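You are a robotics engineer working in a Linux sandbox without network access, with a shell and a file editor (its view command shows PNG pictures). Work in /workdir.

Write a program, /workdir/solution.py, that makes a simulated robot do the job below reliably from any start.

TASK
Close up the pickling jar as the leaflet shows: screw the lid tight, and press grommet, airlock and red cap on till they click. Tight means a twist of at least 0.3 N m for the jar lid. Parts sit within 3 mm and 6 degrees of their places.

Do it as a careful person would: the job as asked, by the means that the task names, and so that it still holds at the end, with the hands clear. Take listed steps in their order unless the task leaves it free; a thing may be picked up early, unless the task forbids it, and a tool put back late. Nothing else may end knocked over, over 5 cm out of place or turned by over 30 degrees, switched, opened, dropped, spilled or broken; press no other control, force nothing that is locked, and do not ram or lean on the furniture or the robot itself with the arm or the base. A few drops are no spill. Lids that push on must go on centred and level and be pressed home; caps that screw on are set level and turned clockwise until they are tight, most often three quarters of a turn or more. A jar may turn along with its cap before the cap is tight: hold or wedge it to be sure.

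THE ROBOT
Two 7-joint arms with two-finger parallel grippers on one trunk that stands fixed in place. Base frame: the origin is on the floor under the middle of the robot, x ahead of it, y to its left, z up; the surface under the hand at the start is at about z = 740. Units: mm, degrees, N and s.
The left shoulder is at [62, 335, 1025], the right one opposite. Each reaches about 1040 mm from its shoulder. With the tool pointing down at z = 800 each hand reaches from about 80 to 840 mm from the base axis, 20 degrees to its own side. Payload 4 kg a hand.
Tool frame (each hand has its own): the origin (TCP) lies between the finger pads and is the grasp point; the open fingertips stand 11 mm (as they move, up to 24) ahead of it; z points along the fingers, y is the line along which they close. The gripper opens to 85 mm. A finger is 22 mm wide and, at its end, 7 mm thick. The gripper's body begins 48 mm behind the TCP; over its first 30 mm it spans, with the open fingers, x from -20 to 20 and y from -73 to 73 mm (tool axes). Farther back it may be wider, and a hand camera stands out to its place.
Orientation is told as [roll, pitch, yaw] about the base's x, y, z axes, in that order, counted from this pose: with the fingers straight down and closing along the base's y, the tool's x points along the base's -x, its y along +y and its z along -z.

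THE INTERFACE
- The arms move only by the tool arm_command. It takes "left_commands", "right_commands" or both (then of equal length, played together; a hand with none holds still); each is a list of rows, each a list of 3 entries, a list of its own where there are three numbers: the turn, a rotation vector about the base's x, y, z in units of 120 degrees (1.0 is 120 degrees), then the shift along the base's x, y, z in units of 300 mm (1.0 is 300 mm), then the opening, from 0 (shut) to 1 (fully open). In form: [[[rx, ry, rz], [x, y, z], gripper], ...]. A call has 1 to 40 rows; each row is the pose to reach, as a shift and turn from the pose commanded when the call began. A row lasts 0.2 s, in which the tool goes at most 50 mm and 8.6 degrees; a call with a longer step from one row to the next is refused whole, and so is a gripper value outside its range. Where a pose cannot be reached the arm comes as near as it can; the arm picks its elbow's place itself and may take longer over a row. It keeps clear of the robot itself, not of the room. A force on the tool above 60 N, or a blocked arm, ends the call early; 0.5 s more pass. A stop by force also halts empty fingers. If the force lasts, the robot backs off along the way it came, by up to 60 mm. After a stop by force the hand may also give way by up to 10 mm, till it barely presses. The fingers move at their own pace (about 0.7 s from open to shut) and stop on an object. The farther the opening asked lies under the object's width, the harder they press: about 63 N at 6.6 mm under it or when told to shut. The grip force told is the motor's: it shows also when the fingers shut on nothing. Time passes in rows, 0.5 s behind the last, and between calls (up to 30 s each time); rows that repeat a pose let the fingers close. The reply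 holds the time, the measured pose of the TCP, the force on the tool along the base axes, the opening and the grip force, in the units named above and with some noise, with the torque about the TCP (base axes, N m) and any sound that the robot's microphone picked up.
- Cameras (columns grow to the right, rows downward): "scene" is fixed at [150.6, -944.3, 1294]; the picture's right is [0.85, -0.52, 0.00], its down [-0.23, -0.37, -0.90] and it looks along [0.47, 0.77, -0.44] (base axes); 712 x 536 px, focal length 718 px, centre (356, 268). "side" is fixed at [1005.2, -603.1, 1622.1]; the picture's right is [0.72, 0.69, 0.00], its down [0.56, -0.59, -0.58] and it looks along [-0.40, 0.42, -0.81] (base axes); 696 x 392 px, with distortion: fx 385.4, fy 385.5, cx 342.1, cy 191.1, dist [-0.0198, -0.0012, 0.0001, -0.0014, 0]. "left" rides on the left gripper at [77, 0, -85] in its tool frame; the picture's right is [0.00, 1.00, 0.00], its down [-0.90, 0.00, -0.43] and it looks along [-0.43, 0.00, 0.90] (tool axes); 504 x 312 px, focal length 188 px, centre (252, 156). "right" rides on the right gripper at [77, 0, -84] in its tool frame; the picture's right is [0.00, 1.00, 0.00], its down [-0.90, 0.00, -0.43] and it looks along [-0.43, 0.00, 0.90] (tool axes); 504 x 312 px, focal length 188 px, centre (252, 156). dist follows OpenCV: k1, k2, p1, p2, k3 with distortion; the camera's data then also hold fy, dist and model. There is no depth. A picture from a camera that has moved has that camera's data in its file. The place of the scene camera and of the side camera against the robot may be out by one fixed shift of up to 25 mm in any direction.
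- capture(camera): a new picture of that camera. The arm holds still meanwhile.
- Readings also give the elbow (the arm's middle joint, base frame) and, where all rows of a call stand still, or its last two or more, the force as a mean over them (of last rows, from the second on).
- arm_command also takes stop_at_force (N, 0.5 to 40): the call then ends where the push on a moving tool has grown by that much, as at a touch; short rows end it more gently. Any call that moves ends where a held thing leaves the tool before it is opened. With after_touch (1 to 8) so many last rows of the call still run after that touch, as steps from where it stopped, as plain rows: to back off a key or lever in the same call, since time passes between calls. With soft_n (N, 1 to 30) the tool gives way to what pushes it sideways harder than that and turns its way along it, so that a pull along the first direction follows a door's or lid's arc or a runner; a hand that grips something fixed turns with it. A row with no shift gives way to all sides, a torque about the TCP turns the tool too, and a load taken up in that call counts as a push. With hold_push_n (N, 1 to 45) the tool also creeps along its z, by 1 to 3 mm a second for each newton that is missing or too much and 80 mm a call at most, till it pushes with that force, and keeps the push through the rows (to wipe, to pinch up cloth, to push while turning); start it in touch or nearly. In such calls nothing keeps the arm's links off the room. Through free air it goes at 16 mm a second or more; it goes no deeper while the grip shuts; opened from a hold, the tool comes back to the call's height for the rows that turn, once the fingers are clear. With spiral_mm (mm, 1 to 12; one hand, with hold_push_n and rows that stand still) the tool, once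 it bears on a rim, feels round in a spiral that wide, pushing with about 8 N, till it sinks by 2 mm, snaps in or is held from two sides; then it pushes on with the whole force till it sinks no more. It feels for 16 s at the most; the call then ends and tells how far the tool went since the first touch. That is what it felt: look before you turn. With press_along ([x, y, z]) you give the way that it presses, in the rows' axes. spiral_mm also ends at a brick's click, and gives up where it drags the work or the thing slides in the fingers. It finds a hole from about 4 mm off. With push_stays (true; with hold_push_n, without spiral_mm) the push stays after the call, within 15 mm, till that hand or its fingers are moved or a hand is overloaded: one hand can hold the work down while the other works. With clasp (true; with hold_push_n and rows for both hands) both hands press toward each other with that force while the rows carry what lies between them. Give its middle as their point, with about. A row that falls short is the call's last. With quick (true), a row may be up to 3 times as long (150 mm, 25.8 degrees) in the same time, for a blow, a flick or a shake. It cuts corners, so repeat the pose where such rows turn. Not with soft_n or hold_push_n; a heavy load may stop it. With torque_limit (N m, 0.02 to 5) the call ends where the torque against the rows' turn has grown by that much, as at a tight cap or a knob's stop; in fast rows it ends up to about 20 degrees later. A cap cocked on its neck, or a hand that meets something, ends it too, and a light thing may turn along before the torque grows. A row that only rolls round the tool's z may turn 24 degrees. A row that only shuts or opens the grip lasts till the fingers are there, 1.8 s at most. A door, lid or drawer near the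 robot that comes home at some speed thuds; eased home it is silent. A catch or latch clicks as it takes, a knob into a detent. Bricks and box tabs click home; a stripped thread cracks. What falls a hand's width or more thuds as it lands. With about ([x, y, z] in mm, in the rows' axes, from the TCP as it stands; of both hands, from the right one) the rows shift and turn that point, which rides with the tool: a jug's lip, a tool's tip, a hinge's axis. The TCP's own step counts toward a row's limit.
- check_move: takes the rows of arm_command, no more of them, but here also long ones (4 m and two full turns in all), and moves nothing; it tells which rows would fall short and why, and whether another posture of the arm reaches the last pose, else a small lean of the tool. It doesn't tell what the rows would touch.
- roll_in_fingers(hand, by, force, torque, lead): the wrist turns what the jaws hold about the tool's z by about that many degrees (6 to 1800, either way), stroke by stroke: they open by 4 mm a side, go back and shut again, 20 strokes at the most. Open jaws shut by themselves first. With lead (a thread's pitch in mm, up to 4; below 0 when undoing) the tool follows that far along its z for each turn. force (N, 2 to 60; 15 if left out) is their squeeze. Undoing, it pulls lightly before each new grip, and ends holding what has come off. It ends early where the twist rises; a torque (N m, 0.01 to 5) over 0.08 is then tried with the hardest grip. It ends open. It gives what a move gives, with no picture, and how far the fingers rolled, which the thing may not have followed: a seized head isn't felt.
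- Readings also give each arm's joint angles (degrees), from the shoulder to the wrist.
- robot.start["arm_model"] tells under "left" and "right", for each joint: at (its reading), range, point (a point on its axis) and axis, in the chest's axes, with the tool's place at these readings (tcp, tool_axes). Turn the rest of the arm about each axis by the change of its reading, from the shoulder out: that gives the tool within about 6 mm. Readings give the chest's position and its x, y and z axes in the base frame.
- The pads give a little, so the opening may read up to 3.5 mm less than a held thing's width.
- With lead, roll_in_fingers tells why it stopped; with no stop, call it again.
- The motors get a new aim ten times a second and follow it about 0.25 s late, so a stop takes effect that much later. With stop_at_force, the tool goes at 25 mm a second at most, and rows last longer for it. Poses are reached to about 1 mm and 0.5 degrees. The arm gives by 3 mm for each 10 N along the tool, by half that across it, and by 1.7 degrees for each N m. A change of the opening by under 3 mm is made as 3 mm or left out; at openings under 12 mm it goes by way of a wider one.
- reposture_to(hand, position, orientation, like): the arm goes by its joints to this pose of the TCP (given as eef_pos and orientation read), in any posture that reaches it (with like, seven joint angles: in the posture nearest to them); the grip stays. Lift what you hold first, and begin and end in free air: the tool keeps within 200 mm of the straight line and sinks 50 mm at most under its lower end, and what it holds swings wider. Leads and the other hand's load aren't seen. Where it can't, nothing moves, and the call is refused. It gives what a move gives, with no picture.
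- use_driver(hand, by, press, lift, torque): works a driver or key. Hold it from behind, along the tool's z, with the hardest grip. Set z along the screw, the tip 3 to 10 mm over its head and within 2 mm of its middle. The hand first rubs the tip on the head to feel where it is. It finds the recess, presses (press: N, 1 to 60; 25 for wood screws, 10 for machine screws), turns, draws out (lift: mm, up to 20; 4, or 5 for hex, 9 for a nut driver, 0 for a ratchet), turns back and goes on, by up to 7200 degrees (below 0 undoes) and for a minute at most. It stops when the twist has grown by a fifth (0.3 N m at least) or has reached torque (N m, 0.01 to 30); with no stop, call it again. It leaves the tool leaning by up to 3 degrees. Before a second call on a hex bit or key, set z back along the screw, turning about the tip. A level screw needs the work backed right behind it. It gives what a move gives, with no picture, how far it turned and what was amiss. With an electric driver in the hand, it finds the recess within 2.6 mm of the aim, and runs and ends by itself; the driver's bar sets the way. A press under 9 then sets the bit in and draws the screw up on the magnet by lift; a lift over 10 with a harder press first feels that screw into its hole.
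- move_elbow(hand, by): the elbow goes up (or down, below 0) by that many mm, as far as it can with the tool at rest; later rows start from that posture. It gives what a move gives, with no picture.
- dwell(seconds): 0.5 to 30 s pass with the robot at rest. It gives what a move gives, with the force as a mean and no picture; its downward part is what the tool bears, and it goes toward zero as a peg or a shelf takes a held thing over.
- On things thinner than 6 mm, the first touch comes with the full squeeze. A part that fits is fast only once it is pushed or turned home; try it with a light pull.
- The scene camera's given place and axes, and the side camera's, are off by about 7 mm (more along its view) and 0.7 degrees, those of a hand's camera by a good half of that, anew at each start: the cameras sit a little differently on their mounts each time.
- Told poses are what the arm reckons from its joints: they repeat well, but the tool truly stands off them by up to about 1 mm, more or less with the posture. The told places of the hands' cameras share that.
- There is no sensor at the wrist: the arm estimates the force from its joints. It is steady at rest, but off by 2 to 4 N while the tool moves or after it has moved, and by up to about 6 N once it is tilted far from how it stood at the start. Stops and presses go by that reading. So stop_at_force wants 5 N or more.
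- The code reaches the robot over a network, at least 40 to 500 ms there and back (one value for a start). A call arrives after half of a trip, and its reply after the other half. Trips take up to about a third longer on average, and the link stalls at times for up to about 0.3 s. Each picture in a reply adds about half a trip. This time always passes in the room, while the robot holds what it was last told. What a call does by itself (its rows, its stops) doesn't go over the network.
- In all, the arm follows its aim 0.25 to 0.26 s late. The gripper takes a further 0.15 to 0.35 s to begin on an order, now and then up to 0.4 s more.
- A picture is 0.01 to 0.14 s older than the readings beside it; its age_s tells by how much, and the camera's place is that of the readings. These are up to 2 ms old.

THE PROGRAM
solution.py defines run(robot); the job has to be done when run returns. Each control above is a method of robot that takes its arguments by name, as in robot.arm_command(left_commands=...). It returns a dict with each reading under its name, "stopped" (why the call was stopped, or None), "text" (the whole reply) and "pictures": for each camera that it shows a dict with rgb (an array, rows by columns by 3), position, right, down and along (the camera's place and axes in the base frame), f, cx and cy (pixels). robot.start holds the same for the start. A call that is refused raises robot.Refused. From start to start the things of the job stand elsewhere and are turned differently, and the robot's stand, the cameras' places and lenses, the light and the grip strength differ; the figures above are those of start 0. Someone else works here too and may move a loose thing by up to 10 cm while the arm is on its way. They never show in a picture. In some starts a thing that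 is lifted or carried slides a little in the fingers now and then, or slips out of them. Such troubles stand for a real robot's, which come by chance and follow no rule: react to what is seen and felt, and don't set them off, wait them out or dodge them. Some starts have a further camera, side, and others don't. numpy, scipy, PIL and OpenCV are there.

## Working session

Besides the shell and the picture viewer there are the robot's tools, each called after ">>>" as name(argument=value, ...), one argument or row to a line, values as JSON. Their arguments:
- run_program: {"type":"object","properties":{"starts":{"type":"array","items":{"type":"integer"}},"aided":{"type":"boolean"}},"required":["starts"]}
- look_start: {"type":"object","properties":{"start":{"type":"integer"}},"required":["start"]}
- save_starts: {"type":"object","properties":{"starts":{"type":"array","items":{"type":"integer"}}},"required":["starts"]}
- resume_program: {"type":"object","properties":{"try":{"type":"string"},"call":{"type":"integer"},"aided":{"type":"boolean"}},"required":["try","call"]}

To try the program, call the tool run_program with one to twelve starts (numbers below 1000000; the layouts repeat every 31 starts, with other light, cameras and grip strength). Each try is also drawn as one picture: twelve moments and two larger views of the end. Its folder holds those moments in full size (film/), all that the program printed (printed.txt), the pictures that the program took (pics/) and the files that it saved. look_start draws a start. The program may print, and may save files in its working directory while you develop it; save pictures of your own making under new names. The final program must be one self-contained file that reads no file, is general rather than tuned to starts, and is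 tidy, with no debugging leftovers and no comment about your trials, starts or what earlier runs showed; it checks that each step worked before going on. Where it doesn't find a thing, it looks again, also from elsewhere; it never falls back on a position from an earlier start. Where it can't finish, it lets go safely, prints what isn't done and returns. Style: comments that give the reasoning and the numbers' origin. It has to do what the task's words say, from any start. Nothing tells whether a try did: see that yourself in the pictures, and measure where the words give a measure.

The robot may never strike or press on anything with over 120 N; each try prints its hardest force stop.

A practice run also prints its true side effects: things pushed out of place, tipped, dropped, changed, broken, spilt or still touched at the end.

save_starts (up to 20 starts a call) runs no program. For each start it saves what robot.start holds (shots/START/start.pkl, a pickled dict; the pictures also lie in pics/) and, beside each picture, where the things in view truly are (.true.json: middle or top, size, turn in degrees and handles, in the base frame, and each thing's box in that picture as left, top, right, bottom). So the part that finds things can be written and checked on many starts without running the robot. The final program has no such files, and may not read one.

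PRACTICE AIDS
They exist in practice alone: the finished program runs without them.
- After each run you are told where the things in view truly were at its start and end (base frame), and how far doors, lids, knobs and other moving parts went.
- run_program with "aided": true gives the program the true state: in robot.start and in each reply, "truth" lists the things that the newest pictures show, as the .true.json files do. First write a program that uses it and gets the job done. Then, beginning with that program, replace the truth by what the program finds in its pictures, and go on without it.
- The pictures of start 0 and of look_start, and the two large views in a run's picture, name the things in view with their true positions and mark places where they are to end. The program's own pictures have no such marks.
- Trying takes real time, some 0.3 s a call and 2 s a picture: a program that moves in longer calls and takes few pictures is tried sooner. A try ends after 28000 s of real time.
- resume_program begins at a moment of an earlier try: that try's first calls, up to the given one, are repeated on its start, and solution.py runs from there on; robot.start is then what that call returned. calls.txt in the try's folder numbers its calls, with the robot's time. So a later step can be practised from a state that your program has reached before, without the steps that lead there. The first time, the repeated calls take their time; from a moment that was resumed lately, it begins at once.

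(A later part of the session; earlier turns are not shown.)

View /workdir/runs/002_start1/pics/000_scene.png

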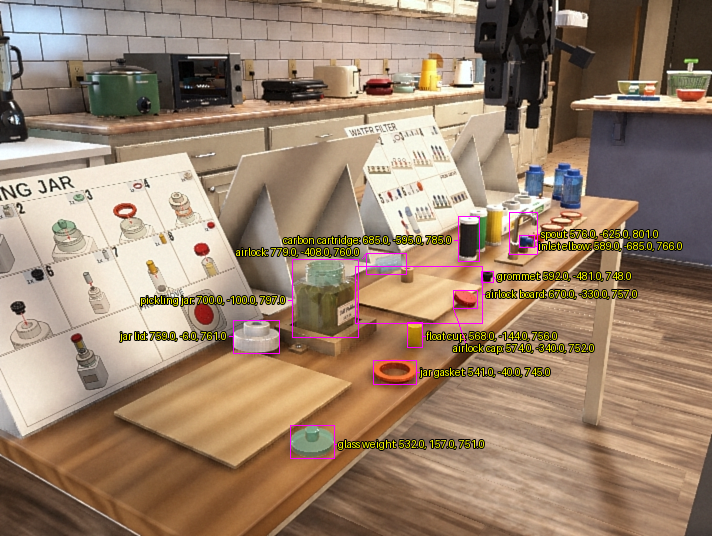

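```bash
cd /workdir; cat > tab.py <<'E'
import json,glob,pickle,numpy as np
allt={}
for s in range(31):
    T={}
    for f in glob.glob(f'shots/{s}/pics/*.true.json'):
        for t in json.load(open(f))['things']: T[t['name']]=t
    allt[s]=T
pickle.dump(allt,open('allt.pkl','wb'))
names=sorted({n for T in allt.values() for n in T})
print(names)
for n in ['pickling jar','glass weight','jar gasket','jar lid','grommet','airlock','float cup','airlock cap','lid board','airlock board']:
    print('==',n)
    for s in range(31):
        t=allt[s].get(n)
        if t: print(s,t['centre'],t['size'],'yaw',t['yaw'],'tilt',t['tilt'],t['foot_top_z'],{k:v for k,v in t.items() if k not in('name','centre','size','yaw','tilt','foot_top_z','box')} or '')
        else: print(s,None)
E
python3 tab.py
```

```text
['airlock', 'airlock board', 'airlock cap', 'carbon cartridge', 'drain stopper', 'fittings board', 'float cup', 'glass weight', 'grommet', 'inlet elbow', 'jar gasket', 'jar lid', 'lid board', 'mineral cartridge', 'pickling jar', 'pickling jar leaflet', 'sediment cartridge', 'spout', 'tap knob']
== pickling jar
0 [700.0, -200.0, 797.0] [80.0, 80.0, 115.0] yaw -90.0 tilt 0 [740.0, 855.0] 
1 [700.0, -100.0, 797.0] [80.0, 80.0, 115.0] yaw -90.0 tilt 0 [740.0, 855.0] 
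2 [700.0, -100.0, 797.0] [80.0, 80.0, 115.0] yaw -90.0 tilt 0 [740.0, 855.0] 
3 [700.0, -100.0, 797.0] [80.0, 80.0, 115.0] yaw -90.0 tilt 0 [740.0, 855.0] 
4 [700.0, -100.0, 797.0] [80.0, 80.0, 115.0] yaw -90.0 tilt 0 [740.0, 855.0] 
5 [700.0, -100.0, 797.0] [80.0, 80.0, 115.0] yaw -90.0 tilt 0 [740.0, 855.0] 
6 [700.0, -100.0, 797.0] [80.0, 80.0, 115.0] yaw -90.0 tilt 0 [740.0, 855.0] 
7 [700.0, -100.0, 797.0] [80.0, 80.0, 115.0] yaw -90.0 tilt 0 [740.0, 855.0] 
8 None
9 [700.0, -150.0, 797.0] [80.0, 80.0, 115.0] yaw -90.0 tilt 0 [740.0, 855.0] 
10 None
11 [700.0, -100.0, 797.0] [80.0, 80.0, 115.0] yaw -90.0 tilt 0 [740.0, 855.0] 
12 [700.0, -150.0, 797.0] [80.0, 80.0, 115.0] yaw -90.0 tilt 0 [740.0, 855.0] 
13 [700.0, -100.0, 797.0] [80.0, 80.0, 115.0] yaw -90.0 tilt 0 [740.0, 855.0] 
14 None
15 [700.0, -100.0, 797.0] [80.0, 80.0, 115.0] yaw -90.0 tilt 0 [740.0, 855.0] 
16 [700.0, -100.0, 797.0] [80.0, 80.0, 115.0] yaw -90.0 tilt 0 [740.0, 855.0] 
17 [700.0, -150.0, 797.0] [80.0, 80.0, 115.0] yaw -90.0 tilt 0 [740.0, 855.0] 
18 [700.0, -100.0, 797.0] [80.0, 80.0, 115.0] yaw -90.0 tilt 0 [740.0, 855.0] 
19 [700.0, -100.0, 797.0] [80.0, 80.0, 115.0] yaw -90.0 tilt 0 [740.0, 855.0] 
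20 [700.0, -100.0, 797.0] [80.0, 80.0, 115.0] yaw -90.0 tilt 0 [740.0, 855.0] 
21 [700.0, -100.0, 797.0] [80.0, 80.0, 115.0] yaw -90.0 tilt 0 [740.0, 855.0] 
22 [700.0, -100.0, 797.0] [80.0, 80.0, 115.0] yaw -90.0 tilt 0 [740.0, 855.0] 
23 None
24 None
25 [700.0, -100.0, 797.0] [80.0, 80.0, 115.0] yaw -90.0 tilt 0 [740.0, 855.0] 
26 [700.0, -100.0, 797.0] [80.0, 80.0, 115.0] yaw -90.0 tilt 0 [740.0, 855.0] 
27 [700.0, -100.0, 797.0] [80.0, 80.0, 115.0] yaw -90.0 tilt 0 [740.0, 855.0] 
28 [700.0, -200.0, 797.0] [80.0, 80.0, 115.0] yaw -90.0 tilt 0 [740.0, 855.0] 
29 [700.0, -150.0, 797.0] [80.0, 80.0, 115.0] yaw -90.0 tilt 0 [740.0, 855.0] 
30 [700.0, -150.0, 797.0] [80.0, 80.0, 115.0] yaw -90.0 tilt 0 [740.0, 855.0] 
== glass weight
0 [558.0, 132.0, 757.0] [49.0, 49.0, 22.0] yaw -83.0 tilt 16 [739.0, 775.0] 
1 [532.0, 157.0, 751.0] [49.0, 49.0, 22.0] yaw -56.0 tilt 0 [740.0, 762.0] 
2 [710.0, 225.0, 759.0] [49.0, 49.0, 22.0] yaw -75.0 tilt 0 [748.0, 771.0] 
3 [657.0, 287.0, 751.0] [49.0, 49.0, 22.0] yaw -120.0 tilt 0 [740.0, 762.0] 
4 [565.0, 187.0, 757.0] [49.0, 49.0, 22.0] yaw -145.0 tilt 16 [737.0, 778.0] 
5 [760.0, 30.0, 759.0] [49.0, 49.0, 22.0] yaw -101.0 tilt 0 [748.0, 770.0] 
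6 [631.0, 16.0, 759.0] [49.0, 49.0, 22.0] yaw 115.0 tilt 0 [748.0, 770.0] 
7 [552.0, 148.0, 759.0] [49.0, 49.0, 22.0] yaw -46.0 tilt 0 [748.0, 770.0] 
8 [640.0, 130.0, 759.0] [49.0, 49.0, 22.0] yaw -137.0 tilt 0 [748.0, 770.0] 
9 [762.0, 186.0, 759.0] [49.0, 49.0, 22.0] yaw 147.0 tilt 0 [748.0, 770.0] 
10 [708.0, 248.0, 758.0] [49.0, 49.0, 22.0] yaw 22.0 tilt 20 [736.0, 780.0] 
11 [672.0, 49.0, 756.0] [49.0, 49.0, 22.0] yaw 120.0 tilt 14 [737.0, 776.0] 
12 [555.0, 140.0, 755.0] [49.0, 49.0, 22.0] yaw 32.0 tilt 11 [738.0, 773.0] 
13 [607.0, 153.0, 759.0] [49.0, 49.0, 22.0] yaw 143.0 tilt 0 [748.0, 771.0] 
14 [639.0, -63.0, 759.0] [49.0, 49.0, 22.0] yaw -36.0 tilt 0 [748.0, 770.0] 
15 [632.0, 4.0, 756.0] [49.0, 49.0, 22.0] yaw -117.0 tilt 13 [738.0, 774.0] 
16 [603.0, 239.0, 759.0] [49.0, 49.0, 22.0] yaw 142.0 tilt 0 [748.0, 770.0] 
17 [540.0, 162.0, 751.0] [49.0, 49.0, 22.0] yaw -52.0 tilt 0 [740.0, 762.0] 
18 [559.0, -128.0, 751.0] [49.0, 49.0, 22.0] yaw -14.0 tilt 0 [740.0, 762.0] 
19 [751.0, 92.0, 759.0] [49.0, 49.0, 22.0] yaw 138.0 tilt 0 [748.0, 770.0] 
20 [739.0, 209.0, 759.0] [49.0, 49.0, 22.0] yaw 178.0 tilt 0 [748.0, 770.0] 
21 [575.0, -200.0, 751.0] [49.0, 49.0, 22.0] yaw -176.0 tilt 0 [740.0, 762.0] 
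22 [590.0, -131.0, 751.0] [49.0, 49.0, 22.0] yaw -141.0 tilt 0 [740.0, 762.0] 
23 [626.0, 193.0, 751.0] [49.0, 49.0, 22.0] yaw 14.0 tilt 0 [740.0, 762.0] 
24 [691.0, 235.0, 759.0] [49.0, 49.0, 22.0] yaw 170.0 tilt 0 [748.0, 770.0] 
25 [581.0, -114.0, 751.0] [49.0, 49.0, 22.0] yaw -26.0 tilt 0 [740.0, 762.0] 
26 [760.0, 17.0, 759.0] [49.0, 49.0, 22.0] yaw 179.0 tilt 0 [748.0, 770.0] 
27 [741.0, 70.0, 759.0] [49.0, 49.0, 22.0] yaw -6.0 tilt 0 [748.0, 770.0] 
28 [579.0, -146.0, 751.0] [49.0, 49.0, 22.0] yaw -155.0 tilt 0 [740.0, 762.0] 
29 [596.0, -27.0, 756.0] [49.0, 49.0, 22.0] yaw -155.0 tilt 13 [737.0, 775.0] 
30 [586.0, -197.0, 751.0] [49.0, 49.0, 22.0] yaw -20.0 tilt 0 [740.0, 762.0] 
== jar gasket
0 [604.0, 24.0, 753.0] [58.0, 58.0, 10.0] yaw -100.0 tilt 0 [748.0, 758.0] 
1 [541.0, -40.0, 745.0] [58.0, 58.0, 10.0] yaw -4.0 tilt 0 [740.0, 750.0] 
2 [686.0, 137.0, 753.0] [58.0, 58.0, 10.0] yaw -156.0 tilt 0 [748.0, 758.0] 
3 [590.0, 133.0, 753.0] [58.0, 58.0, 10.0] yaw -88.0 tilt 0 [748.0, 758.0] 
4 [567.0, -94.0, 745.0] [58.0, 58.0, 10.0] yaw 51.0 tilt 0 [740.0, 750.0] 
5 [589.0, 129.0, 753.0] [58.0, 58.0, 10.0] yaw 147.0 tilt 0 [748.0, 758.0] 
6 [745.0, 264.0, 745.0] [58.0, 58.0, 10.0] yaw 54.0 tilt 0 [740.0, 750.0] 
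7 [627.0, 271.0, 751.0] [58.0, 58.0, 10.0] yaw -120.0 tilt 14 [736.0, 765.0] 
8 [722.0, -12.0, 752.0] [58.0, 58.0, 10.0] yaw 166.0 tilt 4 [745.0, 760.0] 
9 [642.0, 180.0, 753.0] [58.0, 58.0, 10.0] yaw -104.0 tilt 0 [748.0, 758.0] 
10 [596.0, 234.0, 753.0] [58.0, 58.0, 10.0] yaw -84.0 tilt 0 [748.0, 758.0] 
11 [583.0, 219.0, 753.0] [58.0, 58.0, 10.0] yaw -106.0 tilt 0 [748.0, 758.0] 
12 [580.0, -91.0, 745.0] [58.0, 58.0, 10.0] yaw 89.0 tilt 0 [740.0, 750.0] 
13 [795.0, 51.0, 752.0] [58.0, 58.0, 10.0] yaw 135.0 tilt 17 [736.0, 767.0] 
14 [677.0, 136.0, 753.0] [58.0, 58.0, 10.0] yaw 42.0 tilt 0 [748.0, 758.0] 
15 [626.0, 239.0, 753.0] [58.0, 58.0, 10.0] yaw 41.0 tilt 0 [748.0, 758.0] 
16 [753.0, 243.0, 753.0] [58.0, 58.0, 10.0] yaw -117.0 tilt 0 [748.0, 758.0] 
17 [674.0, 163.0, 753.0] [58.0, 58.0, 10.0] yaw -50.0 tilt 0 [748.0, 758.0] 
18 [630.0, 18.0, 750.0] [58.0, 58.0, 10.0] yaw -8.0 tilt 14 [738.0, 763.0] 
19 [535.0, 103.0, 745.0] [58.0, 58.0, 10.0] yaw -113.0 tilt 0 [740.0, 750.0] 
20 [575.0, 42.0, 750.0] [58.0, 58.0, 10.0] yaw 60.0 tilt 11 [738.0, 761.0] 
21 [665.0, 268.0, 753.0] [58.0, 58.0, 10.0] yaw -12.0 tilt 0 [748.0, 758.0] 
22 [657.0, 276.0, 749.0] [58.0, 58.0, 10.0] yaw 150.0 tilt 11 [737.0, 762.0] 
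23 [795.0, -100.0, 745.0] [58.0, 58.0, 10.0] yaw -123.0 tilt 0 [740.0, 750.0] 
24 [585.0, 48.0, 753.0] [58.0, 58.0, 10.0] yaw 121.0 tilt 0 [748.0, 758.0] 
25 [751.0, 89.0, 753.0] [58.0, 58.0, 10.0] yaw -132.0 tilt 0 [748.0, 758.0] 
26 [551.0, 6.0, 749.0] [58.0, 58.0, 10.0] yaw -70.0 tilt 10 [738.0, 760.0] 
27 [574.0, 70.0, 750.0] [58.0, 58.0, 10.0] yaw -105.0 tilt 13 [737.0, 763.0] 
28 [562.0, 79.0, 753.0] [58.0, 58.0, 10.0] yaw 177.0 tilt 0 [748.0, 758.0] 
29 [593.0, -201.0, 745.0] [58.0, 58.0, 10.0] yaw 142.0 tilt 0 [740.0, 750.0] 
30 [666.0, 107.0, 753.0] [58.0, 58.0, 10.0] yaw 165.0 tilt 0 [748.0, 758.0] 
== jar lid
0 [541.0, -130.0, 757.0] [67.0, 67.0, 34.0] yaw 109.0 tilt 0 [740.0, 774.0] 
1 [759.0, -6.0, 761.0] [67.0, 67.0, 34.0] yaw 98.0 tilt 8 [740.0, 783.0] 
2 [536.0, 89.0, 765.0] [67.0, 67.0, 34.0] yaw -14.0 tilt 0 [748.0, 782.0] 
3 [584.0, -26.0, 757.0] [67.0, 67.0, 34.0] yaw -33.0 tilt 0 [740.0, 774.0] 
4 [733.0, 242.0, 765.0] [67.0, 67.0, 34.0] yaw -129.0 tilt 0 [748.0, 782.0] 
5 [709.0, 150.0, 765.0] [67.0, 67.0, 34.0] yaw 168.0 tilt 0 [748.0, 782.0] 
6 [563.0, -108.0, 757.0] [67.0, 67.0, 34.0] yaw -114.0 tilt 0 [740.0, 774.0] 
7 [719.0, 18.0, 761.0] [67.0, 67.0, 34.0] yaw 28.0 tilt 8 [739.0, 783.0] 
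8 [531.0, -25.0, 757.0] [67.0, 67.0, 34.0] yaw 59.0 tilt 0 [740.0, 774.0] 
9 [568.0, -24.0, 761.0] [67.0, 67.0, 34.0] yaw 164.0 tilt 8 [738.0, 784.0] 
10 [562.0, -45.0, 757.0] [67.0, 67.0, 34.0] yaw -18.0 tilt 0 [740.0, 774.0] 
11 [752.0, 193.0, 765.0] [67.0, 67.0, 34.0] yaw -95.0 tilt 0 [748.0, 782.0] 
12 [758.0, 46.0, 765.0] [67.0, 67.0, 34.0] yaw 105.0 tilt 0 [748.0, 782.0] 
13 [582.0, -72.0, 757.0] [67.0, 67.0, 34.0] yaw -36.0 tilt 0 [740.0, 774.0] 
14 [524.0, 105.0, 761.0] [67.0, 67.0, 34.0] yaw -27.0 tilt 9 [737.0, 785.0] 
15 [587.0, -99.0, 757.0] [67.0, 67.0, 34.0] yaw 167.0 tilt 0 [740.0, 774.0] 
16 [575.0, -77.0, 757.0] [67.0, 67.0, 34.0] yaw 55.0 tilt 0 [740.0, 774.0] 
17 [565.0, -148.0, 757.0] [67.0, 67.0, 34.0] yaw 107.0 tilt 0 [740.0, 774.0] 
18 [557.0, 270.0, 762.0] [67.0, 67.0, 34.0] yaw -90.0 tilt 9 [739.0, 784.0] 
19 [728.0, 180.0, 765.0] [67.0, 67.0, 34.0] yaw 108.0 tilt 0 [748.0, 782.0] 
20 [729.0, 30.0, 762.0] [67.0, 67.0, 34.0] yaw -102.0 tilt 9 [738.0, 787.0] 
21 [600.0, 30.0, 761.0] [67.0, 67.0, 34.0] yaw 110.0 tilt 7 [738.0, 784.0] 
22 [759.0, 38.0, 762.0] [67.0, 67.0, 34.0] yaw -171.0 tilt 10 [738.0, 787.0] 
23 [592.0, -33.0, 764.0] [67.0, 67.0, 34.0] yaw -76.0 tilt 14 [740.0, 789.0] 
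24 [746.0, 58.0, 765.0] [67.0, 67.0, 34.0] yaw 130.0 tilt 0 [748.0, 782.0] 
25 [751.0, 203.0, 765.0] [67.0, 67.0, 34.0] yaw 125.0 tilt 0 [748.0, 782.0] 
26 [725.0, 148.0, 765.0] [67.0, 67.0, 34.0] yaw 4.0 tilt 0 [748.0, 782.0] 
27 [746.0, 228.0, 765.0] [67.0, 67.0, 34.0] yaw 56.0 tilt 0 [748.0, 782.0] 
28 [558.0, -14.0, 764.0] [67.0, 67.0, 34.0] yaw -178.0 tilt 14 [739.0, 790.0] 
29 [663.0, 105.0, 765.0] [67.0, 67.0, 34.0] yaw 173.0 tilt 0 [748.0, 782.0] 
30 [573.0, -109.0, 757.0] [67.0, 67.0, 34.0] yaw -166.0 tilt 0 [740.0, 774.0] 
== grommet
0 [686.0, -463.0, 756.0] [23.0, 22.0, 17.0] yaw 171.0 tilt 0 [748.0, 765.0] 
1 [592.0, -481.0, 748.0] [23.0, 22.0, 17.0] yaw 172.0 tilt 0 [740.0, 757.0] 
2 [551.0, -227.0, 748.0] [23.0, 22.0, 17.0] yaw -97.0 tilt 0 [740.0, 757.0] 
3 [645.0, -464.0, 756.0] [23.0, 22.0, 17.0] yaw 135.0 tilt 0 [748.0, 765.0] 
4 [543.0, -348.0, 748.0] [23.0, 22.0, 17.0] yaw -2.0 tilt 0 [740.0, 757.0] 
5 [599.0, -9.0, 756.0] [23.0, 22.0, 17.0] yaw 147.0 tilt 0 [748.0, 765.0] 
6 [634.0, -326.0, 756.0] [23.0, 22.0, 17.0] yaw 29.0 tilt 0 [748.0, 765.0] 
7 [746.0, -479.0, 748.0] [23.0, 22.0, 17.0] yaw -1.0 tilt 0 [740.0, 757.0] 
8 [661.0, -322.0, 756.0] [23.0, 22.0, 17.0] yaw 0.0 tilt 0 [748.0, 765.0] 
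9 [607.0, -152.0, 748.0] [23.0, 22.0, 17.0] yaw 143.0 tilt 0 [740.0, 757.0] 
10 [689.0, -329.0, 756.0] [23.0, 22.0, 17.0] yaw -14.0 tilt 0 [748.0, 765.0] 
11 [698.0, -399.0, 756.0] [23.0, 22.0, 17.0] yaw 11.0 tilt 0 [748.0, 765.0] 
12 [552.0, -442.0, 748.0] [23.0, 22.0, 17.0] yaw -29.0 tilt 0 [740.0, 757.0] 
13 [689.0, -392.0, 756.0] [23.0, 22.0, 17.0] yaw -35.0 tilt 0 [748.0, 765.0] 
14 [746.0, -307.0, 748.0] [23.0, 22.0, 17.0] yaw -169.0 tilt 0 [740.0, 757.0] 
15 [759.0, 28.0, 756.0] [23.0, 22.0, 17.0] yaw 143.0 tilt 0 [748.0, 765.0] 
16 [770.0, -485.0, 748.0] [23.0, 22.0, 17.0] yaw 2.0 tilt 0 [740.0, 757.0] 
17 [526.0, -230.0, 748.0] [23.0, 22.0, 17.0] yaw 109.0 tilt 0 [740.0, 757.0] 
18 [631.0, -221.0, 756.0] [23.0, 22.0, 17.0] yaw 164.0 tilt 0 [748.0, 765.0] 
19 [593.0, -71.0, 748.0] [23.0, 22.0, 17.0] yaw 76.0 tilt 0 [740.0, 757.0] 
20 [570.0, -92.0, 748.0] [23.0, 22.0, 17.0] yaw 47.0 tilt 0 [740.0, 757.0] 
21 [726.0, -209.0, 748.0] [23.0, 22.0, 17.0] yaw -42.0 tilt 180 [740.0, 757.0] 
22 [535.0, -398.0, 748.0] [23.0, 22.0, 17.0] yaw 107.0 tilt 0 [740.0, 757.0] 
23 [639.0, -548.0, 748.0] [23.0, 22.0, 17.0] yaw 138.0 tilt 180 [740.0, 757.0] 
24 [735.0, -363.0, 756.0] [23.0, 22.0, 17.0] yaw 97.0 tilt 0 [748.0, 765.0] 
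25 [542.0, -395.0, 748.0] [23.0, 22.0, 17.0] yaw -2.0 tilt 0 [740.0, 757.0] 
26 [690.0, -357.0, 756.0] [23.0, 22.0, 17.0] yaw -125.0 tilt 0 [748.0, 765.0] 
27 [582.0, -87.0, 748.0] [23.0, 22.0, 17.0] yaw 21.0 tilt 0 [740.0, 757.0] 
28 [551.0, -223.0, 748.0] [23.0, 22.0, 17.0] yaw 12.0 tilt 0 [740.0, 757.0] 
29 [619.0, -396.0, 756.0] [23.0, 22.0, 17.0] yaw 44.0 tilt 0 [748.0, 765.0] 
30 [547.0, -317.0, 750.0] [23.0, 22.0, 17.0] yaw 48.0 tilt 74 [734.0, 766.0] 
== airlock
0 [751.0, -572.0, 757.0] [34.0, 34.0, 79.0] yaw -16.0 tilt 90 [740.0, 774.0] 
1 [779.0, -408.0, 760.0] [34.0, 34.0, 79.0] yaw -52.0 tilt 75 [727.0, 793.0] 
2 [699.0, -317.0, 765.0] [34.0, 34.0, 79.0] yaw -120.0 tilt 90 [748.0, 782.0] 
3 [583.0, -383.0, 765.0] [34.0, 34.0, 79.0] yaw -163.0 tilt 90 [748.0, 782.0] 
4 [721.0, -464.0, 765.0] [34.0, 34.0, 79.0] yaw 50.0 tilt 90 [748.0, 782.0] 
5 [663.0, -298.0, 765.0] [34.0, 34.0, 79.0] yaw 148.0 tilt 90 [748.0, 782.0] 
6 [697.0, -460.0, 757.0] [34.0, 34.0, 79.0] yaw 22.0 tilt 90 [740.0, 774.0] 
7 [558.0, -358.0, 757.0] [34.0, 34.0, 79.0] yaw -40.0 tilt 90 [740.0, 774.0] 
8 [586.0, -223.0, 757.0] [34.0, 34.0, 79.0] yaw 155.0 tilt 90 [740.0, 774.0] 
9 [511.0, -532.0, 757.0] [34.0, 34.0, 79.0] yaw 2.0 tilt 90 [737.0, 777.0] 
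10 [580.0, -129.0, 757.0] [34.0, 34.0, 79.0] yaw -62.0 tilt 90 [740.0, 774.0] 
11 [606.0, -576.0, 757.0] [34.0, 34.0, 79.0] yaw -92.0 tilt 91 [735.0, 779.0] 
12 [639.0, -293.0, 759.0] [34.0, 34.0, 79.0] yaw 166.0 tilt 80 [732.0, 786.0] 
13 [581.0, -434.0, 757.0] [34.0, 34.0, 79.0] yaw -74.0 tilt 90 [740.0, 774.0] 
14 [566.0, -535.0, 757.0] [34.0, 34.0, 79.0] yaw -155.0 tilt 91 [732.0, 781.0] 
15 [731.0, -440.0, 765.0] [34.0, 34.0, 79.0] yaw 179.0 tilt 90 [748.0, 782.0] 
16 [588.0, -451.0, 757.0] [34.0, 34.0, 79.0] yaw -154.0 tilt 90 [734.0, 780.0] 
17 [607.0, -328.0, 765.0] [34.0, 34.0, 79.0] yaw -5.0 tilt 90 [748.0, 782.0] 
18 [812.0, -344.0, 757.0] [34.0, 34.0, 79.0] yaw 6.0 tilt 90 [737.0, 777.0] 
19 [588.0, -140.0, 757.0] [34.0, 34.0, 79.0] yaw 28.0 tilt 90 [740.0, 774.0] 
20 [508.0, -242.0, 756.0] [34.0, 34.0, 79.0] yaw 98.0 tilt 90 [735.0, 778.0] 
21 [524.0, -307.0, 757.0] [34.0, 34.0, 79.0] yaw 158.0 tilt 90 [740.0, 774.0] 
22 [640.0, -287.0, 765.0] [34.0, 34.0, 79.0] yaw -123.0 tilt 90 [748.0, 782.0] 
23 [547.0, -301.0, 757.0] [34.0, 34.0, 79.0] yaw -168.0 tilt 90 [740.0, 774.0] 
24 [724.0, -272.0, 764.0] [34.0, 34.0, 79.0] yaw -177.0 tilt 90 [743.0, 786.0] 
25 [736.0, -340.0, 765.0] [34.0, 34.0, 79.0] yaw -128.0 tilt 90 [748.0, 782.0] 
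26 [751.0, -194.0, 757.0] [34.0, 34.0, 79.0] yaw -151.0 tilt 90 [733.0, 781.0] 
27 [776.0, -416.0, 757.0] [34.0, 34.0, 79.0] yaw -22.0 tilt 90 [733.0, 780.0] 
28 [673.0, -313.0, 765.0] [34.0, 34.0, 79.0] yaw 36.0 tilt 90 [748.0, 782.0] 
29 [522.0, -226.0, 757.0] [34.0, 34.0, 79.0] yaw 127.0 tilt 90 [740.0, 774.0] 
30 [753.0, -244.0, 757.0] [34.0, 34.0, 79.0] yaw -93.0 tilt 90 [740.0, 774.0] 
== float cup
0 [790.0, -284.0, 756.0] [21.0, 21.0, 33.0] yaw -157.0 tilt 0 [740.0, 773.0] 
1 [568.0, -144.0, 756.0] [21.0, 21.0, 33.0] yaw 54.0 tilt 0 [740.0, 773.0] 
2 [793.0, -379.0, 756.0] [21.0, 21.0, 33.0] yaw 58.0 tilt 0 [740.0, 773.0] 
3 [599.0, -127.0, 756.0] [21.0, 21.0, 33.0] yaw 35.0 tilt 0 [740.0, 773.0] 
4 [717.0, -246.0, 750.0] [21.0, 21.0, 33.0] yaw -10.0 tilt 89 [735.0, 765.0] 
5 [694.0, -482.0, 756.0] [21.0, 21.0, 33.0] yaw 81.0 tilt 0 [740.0, 773.0] 
6 [771.0, -226.0, 756.0] [21.0, 21.0, 33.0] yaw -96.0 tilt 0 [740.0, 773.0] 
7 [767.0, -197.0, 756.0] [21.0, 21.0, 33.0] yaw -173.0 tilt 0 [740.0, 773.0] 
8 [690.0, -212.0, 756.0] [21.0, 21.0, 33.0] yaw -76.0 tilt 0 [740.0, 773.0] 
9 [594.0, -106.0, 756.0] [21.0, 21.0, 33.0] yaw -144.0 tilt 0 [740.0, 773.0] 
10 [542.0, -314.0, 764.0] [21.0, 21.0, 33.0] yaw -82.0 tilt 0 [748.0, 781.0] 
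11 [642.0, -211.0, 756.0] [21.0, 21.0, 33.0] yaw 154.0 tilt 0 [740.0, 773.0] 
12 [549.0, -252.0, 756.0] [21.0, 21.0, 33.0] yaw 51.0 tilt 0 [740.0, 773.0] 
13 [776.0, -198.0, 756.0] [21.0, 21.0, 33.0] yaw -108.0 tilt 0 [740.0, 773.0] 
14 [569.0, -238.0, 756.0] [21.0, 21.0, 33.0] yaw 94.0 tilt 0 [740.0, 773.0] 
15 [636.0, -260.0, 764.0] [21.0, 21.0, 33.0] yaw -111.0 tilt 0 [748.0, 781.0] 
16 [545.0, -174.0, 756.0] [21.0, 21.0, 33.0] yaw 6.0 tilt 0 [740.0, 773.0] 
17 [675.0, -280.0, 764.0] [21.0, 21.0, 33.0] yaw -100.0 tilt 0 [748.0, 781.0] 
18 [733.0, -461.0, 756.0] [21.0, 21.0, 33.0] yaw -27.0 tilt 0 [740.0, 773.0] 
19 [771.0, -469.0, 756.0] [21.0, 21.0, 33.0] yaw -63.0 tilt 0 [740.0, 773.0] 
20 [739.0, -437.0, 750.0] [21.0, 21.0, 33.0] yaw -117.0 tilt 89 [737.0, 764.0] 
21 [730.0, -10.0, 750.0] [21.0, 21.0, 33.0] yaw 124.0 tilt 89 [737.0, 764.0] 
22 [535.0, -299.0, 756.0] [21.0, 21.0, 33.0] yaw 106.0 tilt 0 [740.0, 773.0] 
23 [601.0, -184.0, 756.0] [21.0, 21.0, 33.0] yaw -147.0 tilt 0 [740.0, 773.0] 
24 [587.0, -225.0, 756.0] [21.0, 21.0, 33.0] yaw 53.0 tilt 0 [740.0, 773.0] 
25 [567.0, -206.0, 750.0] [21.0, 21.0, 33.0] yaw -141.0 tilt 89 [737.0, 764.0] 
26 [573.0, -102.0, 756.0] [21.0, 21.0, 33.0] yaw 98.0 tilt 0 [740.0, 773.0] 
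27 [524.0, -269.0, 756.0] [21.0, 21.0, 33.0] yaw -130.0 tilt 0 [740.0, 773.0] 
28 [679.0, -87.0, 756.0] [21.0, 21.0, 33.0] yaw 172.0 tilt 0 [740.0, 773.0] 
29 [687.0, -368.0, 764.0] [21.0, 21.0, 33.0] yaw -112.0 tilt 0 [748.0, 781.0] 
30 [536.0, -339.0, 750.0] [21.0, 21.0, 33.0] yaw -98.0 tilt 89 [739.0, 761.0] 
== airlock cap
0 [594.0, -319.0, 746.0] [41.0, 41.0, 11.0] yaw -33.0 tilt 0 [740.0, 751.0] 
1 [574.0, -340.0, 752.0] [41.0, 41.0, 11.0] yaw 149.0 tilt 20 [737.0, 766.0] 
2 [577.0, -138.0, 746.0] [41.0, 41.0, 11.0] yaw 67.0 tilt 0 [740.0, 751.0] 
3 [715.0, -299.0, 754.0] [41.0, 41.0, 11.0] yaw -50.0 tilt 0 [748.0, 759.0] 
4 [611.0, -297.0, 752.0] [41.0, 41.0, 11.0] yaw 178.0 tilt 19 [739.0, 764.0] 
5 [649.0, -369.0, 754.0] [41.0, 41.0, 11.0] yaw 152.0 tilt 0 [748.0, 759.0] 
6 [576.0, -358.0, 754.0] [41.0, 41.0, 11.0] yaw -119.0 tilt 0 [748.0, 759.0] 
7 [543.0, -206.0, 746.0] [41.0, 41.0, 11.0] yaw 170.0 tilt 0 [740.0, 751.0] 
8 [576.0, -440.0, 754.0] [41.0, 41.0, 11.0] yaw -157.0 tilt 0 [748.0, 759.0] 
9 [561.0, -220.0, 746.0] [41.0, 41.0, 11.0] yaw 152.0 tilt 0 [740.0, 751.0] 
10 [604.0, -437.0, 752.0] [41.0, 41.0, 11.0] yaw 103.0 tilt 21 [739.0, 766.0] 
11 [718.0, -290.0, 751.0] [41.0, 41.0, 11.0] yaw 67.0 tilt 18 [739.0, 763.0] 
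12 [716.0, -318.0, 752.0] [41.0, 41.0, 11.0] yaw -169.0 tilt 20 [738.0, 765.0] 
13 [541.0, -258.0, 746.0] [41.0, 41.0, 11.0] yaw -81.0 tilt 0 [740.0, 751.0] 
14 [715.0, -574.0, 750.0] [41.0, 41.0, 11.0] yaw -32.0 tilt 13 [738.0, 761.0] 
15 [733.0, -231.0, 751.0] [41.0, 41.0, 11.0] yaw 135.0 tilt 15 [738.0, 763.0] 
16 [576.0, -377.0, 751.0] [41.0, 41.0, 11.0] yaw 79.0 tilt 16 [738.0, 764.0] 
17 [661.0, -420.0, 754.0] [41.0, 41.0, 11.0] yaw -103.0 tilt 0 [748.0, 759.0] 
18 [784.0, -198.0, 746.0] [41.0, 41.0, 11.0] yaw -103.0 tilt 0 [740.0, 751.0] 
19 [626.0, -302.0, 754.0] [41.0, 41.0, 11.0] yaw 179.0 tilt 0 [748.0, 759.0] 
20 [712.0, -246.0, 754.0] [41.0, 41.0, 11.0] yaw 79.0 tilt 0 [748.0, 759.0] 
21 [636.0, -470.0, 753.0] [41.0, 41.0, 11.0] yaw -125.0 tilt 0 [748.0, 759.0] 
22 [767.0, -184.0, 746.0] [41.0, 41.0, 11.0] yaw -63.0 tilt 0 [740.0, 751.0] 
23 [746.0, -576.0, 746.0] [41.0, 41.0, 11.0] yaw 39.0 tilt 0 [740.0, 751.0] 
24 [577.0, -43.0, 746.0] [41.0, 41.0, 11.0] yaw 24.0 tilt 0 [740.0, 751.0] 
25 [748.0, -484.0, 746.0] [41.0, 41.0, 11.0] yaw 46.0 tilt 0 [740.0, 751.0] 
26 [663.0, -450.0, 754.0] [41.0, 41.0, 11.0] yaw -11.0 tilt 0 [748.0, 759.0] 
27 [579.0, -478.0, 750.0] [41.0, 41.0, 11.0] yaw 56.0 tilt 15 [739.0, 762.0] 
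28 [622.0, -470.0, 754.0] [41.0, 41.0, 11.0] yaw -45.0 tilt 0 [748.0, 759.0] 
29 [685.0, -499.0, 754.0] [41.0, 41.0, 11.0] yaw 32.0 tilt 0 [748.0, 759.0] 
30 [612.0, -413.0, 754.0] [41.0, 41.0, 11.0] yaw 142.0 tilt 0 [748.0, 759.0] 
== lid board
0 [655.0, 24.0, 744.0] [220.0, 200.0, 8.0] yaw -83.0 tilt 0 [740.0, 748.0] 
1 None
2 [645.0, 132.0, 744.0] [220.0, 200.0, 8.0] yaw -100.0 tilt 0 [740.0, 748.0] 
3 [659.0, 116.0, 744.0] [220.0, 200.0, 8.0] yaw -97.0 tilt 0 [740.0, 748.0] 
4 [673.0, 161.0, 744.0] [220.0, 200.0, 8.0] yaw -92.0 tilt 0 [740.0, 748.0] 
5 [670.0, 109.0, 744.0] [220.0, 200.0, 8.0] yaw -82.0 tilt 0 [740.0, 748.0] 
6 [657.0, 117.0, 744.0] [220.0, 200.0, 8.0] yaw -99.0 tilt 0 [740.0, 748.0] 
7 [629.0, 151.0, 744.0] [220.0, 200.0, 8.0] yaw -91.0 tilt 0 [740.0, 748.0] 
8 None
9 [674.0, 97.0, 744.0] [220.0, 200.0, 8.0] yaw -86.0 tilt 0 [740.0, 748.0] 
10 None
11 None
12 [679.0, 128.0, 744.0] [220.0, 200.0, 8.0] yaw -80.0 tilt 0 [740.0, 748.0] 
13 [714.0, 144.0, 744.0] [220.0, 200.0, 8.0] yaw -70.0 tilt 0 [740.0, 748.0] 
14 None
15 [670.0, 130.0, 744.0] [220.0, 200.0, 8.0] yaw -90.0 tilt 0 [740.0, 748.0] 
16 [659.0, 158.0, 744.0] [220.0, 200.0, 8.0] yaw -95.0 tilt 0 [740.0, 748.0] 
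17 [691.0, 129.0, 744.0] [220.0, 200.0, 8.0] yaw -102.0 tilt 0 [740.0, 748.0] 
18 [635.0, 139.0, 744.0] [220.0, 200.0, 8.0] yaw -92.0 tilt 0 [740.0, 748.0] 
19 None
20 [662.0, 152.0, 744.0] [220.0, 200.0, 8.0] yaw -104.0 tilt 0 [740.0, 748.0] 
21 [693.0, 166.0, 744.0] [220.0, 200.0, 8.0] yaw -85.0 tilt 0 [740.0, 748.0] 
22 [676.0, 146.0, 744.0] [220.0, 200.0, 8.0] yaw -90.0 tilt 0 [740.0, 748.0] 
23 [681.0, 45.0, 744.0] [220.0, 200.0, 8.0] yaw -77.0 tilt 0 [740.0, 748.0] 
24 None
25 [666.0, 138.0, 744.0] [220.0, 200.0, 8.0] yaw -82.0 tilt 0 [740.0, 748.0] 
26 [672.0, 119.0, 744.0] [220.0, 200.0, 8.0] yaw -93.0 tilt 0 [740.0, 748.0] 
27 None
28 [651.0, 67.0, 744.0] [220.0, 200.0, 8.0] yaw -81.0 tilt 0 [740.0, 748.0] 
29 [666.0, 87.0, 744.0] [220.0, 200.0, 8.0] yaw -100.0 tilt 0 [740.0, 748.0] 
30 [676.0, 56.0, 744.0] [220.0, 200.0, 8.0] yaw -90.0 tilt 0 [740.0, 748.0] 
== airlock board
0 [649.0, -481.0, 757.0] [200.0, 180.0, 34.0] yaw -70.0 tilt 0 [740.0, 774.0] 
1 [670.0, -330.0, 757.0] [200.0, 180.0, 34.0] yaw -90.0 tilt 0 [740.0, 774.0] 
2 [670.0, -330.0, 757.0] [200.0, 180.0, 34.0] yaw -90.0 tilt 0 [740.0, 774.0] 
3 [649.0, -364.0, 757.0] [200.0, 180.0, 34.0] yaw -108.0 tilt 0 [740.0, 774.0] 
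4 [696.0, -367.0, 757.0] [200.0, 180.0, 34.0] yaw -101.0 tilt 0 [740.0, 774.0] 
5 [648.0, -289.0, 757.0] [200.0, 180.0, 34.0] yaw -104.0 tilt 0 [740.0, 774.0] 
6 [629.0, -331.0, 757.0] [200.0, 180.0, 34.0] yaw -79.0 tilt 0 [740.0, 774.0] 
7 [670.0, -330.0, 757.0] [200.0, 180.0, 34.0] yaw -90.0 tilt 0 [740.0, 774.0] 
8 [659.0, -373.0, 757.0] [200.0, 180.0, 34.0] yaw -103.0 tilt 0 [740.0, 774.0] 
9 [669.0, -430.0, 757.0] [200.0, 180.0, 34.0] yaw -100.0 tilt 0 [740.0, 774.0] 
10 [620.0, -333.0, 757.0] [200.0, 180.0, 34.0] yaw -87.0 tilt 0 [740.0, 774.0] 
11 [650.0, -375.0, 757.0] [200.0, 180.0, 34.0] yaw -118.0 tilt 0 [740.0, 774.0] 
12 None
13 [697.0, -362.0, 757.0] [200.0, 180.0, 34.0] yaw -91.0 tilt 0 [740.0, 774.0] 
14 [696.0, -456.0, 757.0] [200.0, 180.0, 34.0] yaw -90.0 tilt 0 [740.0, 774.0] 
15 [716.0, -343.0, 757.0] [200.0, 180.0, 34.0] yaw -91.0 tilt 0 [740.0, 774.0] 
16 [681.0, -304.0, 757.0] [200.0, 180.0, 34.0] yaw -99.0 tilt 0 [740.0, 774.0] 
17 [679.0, -339.0, 757.0] [200.0, 180.0, 34.0] yaw -81.0 tilt 0 [740.0, 774.0] 
18 [607.0, -320.0, 757.0] [200.0, 180.0, 34.0] yaw -90.0 tilt 0 [740.0, 774.0] 
19 [690.0, -321.0, 757.0] [200.0, 180.0, 34.0] yaw -79.0 tilt 0 [740.0, 774.0] 
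20 [635.0, -320.0, 757.0] [200.0, 180.0, 34.0] yaw -94.0 tilt 0 [740.0, 774.0] 
21 [699.0, -377.0, 757.0] [200.0, 180.0, 34.0] yaw -93.0 tilt 0 [740.0, 774.0] 
22 [673.0, -336.0, 757.0] [200.0, 180.0, 34.0] yaw -92.0 tilt 0 [740.0, 774.0] 
23 None
24 None
25 [673.0, -321.0, 757.0] [200.0, 180.0, 34.0] yaw -89.0 tilt 0 [740.0, 774.0] 
26 [680.0, -364.0, 757.0] [200.0, 180.0, 34.0] yaw -101.0 tilt 0 [740.0, 774.0] 
27 [660.0, -372.0, 757.0] [200.0, 180.0, 34.0] yaw -83.0 tilt 0 [740.0, 774.0] 
28 None
29 None
30 [635.0, -401.0, 757.0] [200.0, 180.0, 34.0] yaw -97.0 tilt 0 [740.0, 774.0] 
```

```bash
cd /workdir; python3 -c "
import pickle,numpy as np
for s in range(31):
    d=pickle.load(open(f'shots/{s}/start.pkl','rb'))
    p=d['pictures']
    print(s,d['left_eef_pos'],d['right_eef_pos'],d['chest position'],d['chest axes'][0],'|',p['scene']['position'],p['scene']['f'],p['scene']['rgb'].shape[:2],'side' in p, p['left']['f'],p['right']['f'],p['left']['rgb'].shape[:2],[ (c,'dist' in p[c]) for c in p if 'dist' in p[c]])
"
```

```text
0 [454.0, 72.4, 1065.2] [507.1, -369.2, 1022.0] [0.1, -0.1, 1024.7] [1.0, 0.0, 0.0] | [ 150.6 -944.3 1294. ] 717.6 (536, 712) True 187.5 187.5 (312, 504) [('side', True)]
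1 [375.2, 25.2, 1122.6] [497.6, -350.8, 1053.9] [-0.0, -0.0, 1024.9] [1.0, -0.0004, 0.0] | [ 154.3  665.6 1162.5] 654.9 (536, 712) True 187.5 187.5 (312, 504) [('side', True)]
2 [538.6, 73.8, 1064.5] [478.6, -258.6, 1073.3] [-0.0, -0.0, 1025.0] [1.0, -0.0004, 0.0] | [   8.  -716.  1065.6] 736.3 (536, 712) True 187.5 187.5 (312, 504) [('side', True)]
3 [443.3, 122.8, 1120.0] [448.3, -307.4, 1074.7] [0.0, 0.1, 1024.9] [1.0, -0.0004, 0.0] | [ 171.2  660.  1146.3] 659.8 (536, 712) True 187.5 187.5 (312, 504) [('side', True)]
4 [451.6, 87.2, 1090.7] [521.3, -373.9, 1021.1] [-0.1, 0.1, 1024.7] [1.0, -0.0004, 0.0] | [  66.   645.  1084.2] 691.6 (536, 712) True 187.5 187.5 (312, 504) [('side', True)]
5 [453.0, 77.7, 1096.7] [437.4, -322.4, 1061.4] [-0.0, 0.2, 1024.8] [1.0, -0.0004, 0.0] | [ 216.7  978.1 1405.1] 736.3 (536, 712) True 187.5 187.5 (312, 504) [('side', True)]
6 [455.9, 60.2, 1127.3] [423.0, -341.9, 1072.5] [-0.0, 0.0, 1024.9] [1.0, -0.0004, 0.0] | [ 436.5  765.6 1201.8] 685.7 (536, 712) True 187.5 187.5 (312, 504) [('side', True)]
7 [373.2, 47.0, 1051.6] [501.3, -377.8, 1025.8] [-0.1, 0.1, 1024.8] [1.0, 0.0, 0.0] | [  54.4 -786.  1200.2] 626.5 (536, 712) True 187.5 187.5 (312, 504) [('side', True)]
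8 [482.2, 547.0, 1035.7] [520.8, -474.8, 1040.0] [0.1, 0.1, 1024.8] [1.0, -0.0004, 0.0] | [ 146.9 -749.6 1288.1] 628.0 (536, 712) True 187.5 187.5 (312, 504) [('side', True)]
9 [431.7, 160.3, 1105.9] [460.0, -289.1, 1059.6] [0.3, -0.2, 1024.8] [1.0, -0.0004, 0.0] | [  64.3 -905.1 1172.1] 696.5 (536, 712) True 187.5 187.5 (312, 504) [('side', True)]
10 [371.7, 58.2, 1127.3] [422.8, -342.0, 1102.5] [0.0, -0.0, 1024.8] [1.0, -0.0004, 0.0] | [ 321.1 -871.8 1253.2] 643.0 (536, 712) True 187.5 187.5 (312, 504) [('side', True)]
11 [480.5, 551.5, 996.9] [491.0, -390.4, 1017.6] [0.0, -0.1, 1024.8] [1.0, -0.0004, 0.0] | [  38.4  777.9 1198.4] 736.3 (536, 712) True 187.5 187.5 (312, 504) [('side', True)]
12 [452.8, 78.2, 1027.3] [432.4, -330.1, 1106.6] [0.0, 0.2, 1024.8] [1.0, -0.0004, 0.0] | [  32.  -751.6 1220.4] 736.3 (536, 712) True 187.5 187.5 (312, 504) [('side', True)]
13 [539.9, 62.4, 1124.3] [444.1, -313.5, 1093.9] [0.0, -0.1, 1024.9] [1.0, -0.0004, 0.0] | [ 187.  -828.3 1274.2] 677.2 (536, 712) True 187.5 187.5 (312, 504) [('side', True)]
14 [376.1, 1.5, 1111.7] [447.2, -445.6, 1102.0] [-0.0, -0.0, 1024.8] [1.0, -0.0004, 0.0] | [   67.9 -1349.5  1130.5] 736.3 (536, 712) True 187.5 187.5 (312, 504) [('side', True)]
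15 [517.2, 166.7, 1020.7] [479.0, -258.2, 1033.4] [-0.1, -0.0, 1024.7] [1.0, -0.0004, 0.0] | [  -2.  -712.5 1095.3] 736.3 (536, 712) True 187.5 187.5 (312, 504) [('side', True)]
16 [542.3, 42.4, 1062.1] [450.8, -304.0, 1052.7] [0.0, 0.0, 1024.8] [1.0, -0.0004, 0.0] | [ 141.8 -845.7 1275.9] 672.0 (536, 712) True 187.5 187.5 (312, 504) [('side', True)]
17 [449.7, 96.3, 1061.8] [440.7, -317.8, 1116.5] [-0.1, 0.0, 1024.8] [1.0, -0.0004, 0.0] | [  65.1 -768.5 1266.5] 736.3 (536, 712) True 187.5 187.5 (312, 504) [('side', True)]
18 [376.0, 2.1, 1037.6] [509.5, -449.8, 1073.0] [-0.0, -0.1, 1024.8] [1.0, -0.0004, 0.0] | [  84.5 -767.5 1179.2] 736.3 (536, 712) True 187.5 187.5 (312, 504) [('side', True)]
19 [472.9, 564.3, 1056.1] [443.3, -314.7, 1084.9] [0.0, -0.1, 1024.8] [1.0, -0.0004, 0.0] | [ 112.  -770.6 1215.3] 625.8 (536, 712) True 187.5 187.5 (312, 504) [('side', True)]
20 [440.8, 131.1, 1120.7] [442.9, -315.2, 1053.9] [0.1, -0.1, 1024.7] [1.0, -0.0004, 0.0] | [ 324.7  719.9 1176.1] 712.8 (536, 712) True 187.5 187.5 (312, 504) [('side', True)]
21 [541.2, 48.3, 1125.5] [494.8, -385.6, 1053.8] [0.1, -0.1, 1024.7] [1.0, 0.0, 0.0] | [ -50.4 -675.8 1212.4] 736.3 (536, 712) True 187.5 187.5 (312, 504) [('side', True)]
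22 [543.2, -22.7, 1070.8] [438.6, -448.1, 1046.6] [-0.1, -0.0, 1024.6] [1.0, 0.0, 0.0] | [ 464.8  769.4 1193.5] 655.8 (536, 712) True 187.5 187.5 (312, 504) [('side', True)]
23 [539.6, 63.3, 1122.2] [387.3, -442.8, 1127.1] [0.1, -0.2, 1024.7] [1.0, -0.0004, 0.0] | [ 102.4  514.9 1136.6] 733.7 (536, 712) True 187.5 187.5 (312, 504) [('side', True)]
24 [449.8, 601.2, 1068.1] [271.3, -604.4, 1093.5] [0.0, -0.0, 1024.8] [1.0, -0.0004, 0.0] | [-205.7 -731.1 1266.7] 677.2 (536, 712) True 187.5 187.5 (312, 504) [('side', True)]
25 [376.1, 9.6, 1020.9] [440.6, -372.8, 1071.7] [-0.1, -0.0, 1024.7] [1.0, -0.0004, 0.0] | [ 271.8  713.4 1191.1] 653.8 (536, 712) True 187.5 187.5 (312, 504) [('side', True)]
26 [451.1, 92.6, 1076.5] [436.4, -323.6, 1066.4] [-0.1, -0.0, 1025.0] [1.0, -0.0004, 0.0] | [ 363.3  701.  1306.8] 677.9 (536, 712) True 187.5 187.5 (312, 504) [('side', True)]
27 [480.0, 551.6, 1023.6] [495.4, -367.1, 1049.0] [0.0, -0.2, 1024.9] [1.0, -0.0004, 0.0] | [ -97.5 -680.7 1141.4] 648.3 (536, 712) True 187.5 187.5 (312, 504) [('side', True)]
28 [541.7, 41.0, 1109.0] [419.1, -466.6, 1115.8] [0.1, 0.1, 1024.7] [1.0, -0.0004, 0.0] | [   62.3 -1229.9  1227.4] 736.3 (536, 712) True 187.5 187.5 (312, 504) [('side', True)]
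29 [543.5, -0.0, 1097.5] [449.8, -438.5, 1121.1] [0.0, 0.1, 1024.8] [1.0, 0.0, 0.0] | [ 194.6  632.  1121.4] 678.5 (536, 712) True 187.5 187.5 (312, 504) [('side', True)]
30 [375.6, -20.3, 1054.5] [423.8, -435.6, 1063.9] [0.0, 0.2, 1024.8] [1.0, -0.0004, 0.0] | [  35.5 -780.4 1064.1] 736.3 (536, 712) True 187.5 187.5 (312, 504) [('side', True)]
```

```bash
cd /workdir; mkdir -p v; python3 -c "
import cv2,numpy as np
for k in range(0,31,6):
    ims=[cv2.imread(f'shots/{s}/pics/000_scene.png') for s in range(k,min(k+6,31))]
    for i,im in enumerate(ims): cv2.putText(im,str(k+i),(5,25),0,0.9,(0,255,255),2)
    while len(ims)<6: ims.append(ims[0]*0)
    cv2.imwrite(f'v/scenes{k}.jpg',np.vstack([np.hstack(ims[:3]),np.hstack(ims[3:])]),[1,92])
"
```

```text
(no output)
```

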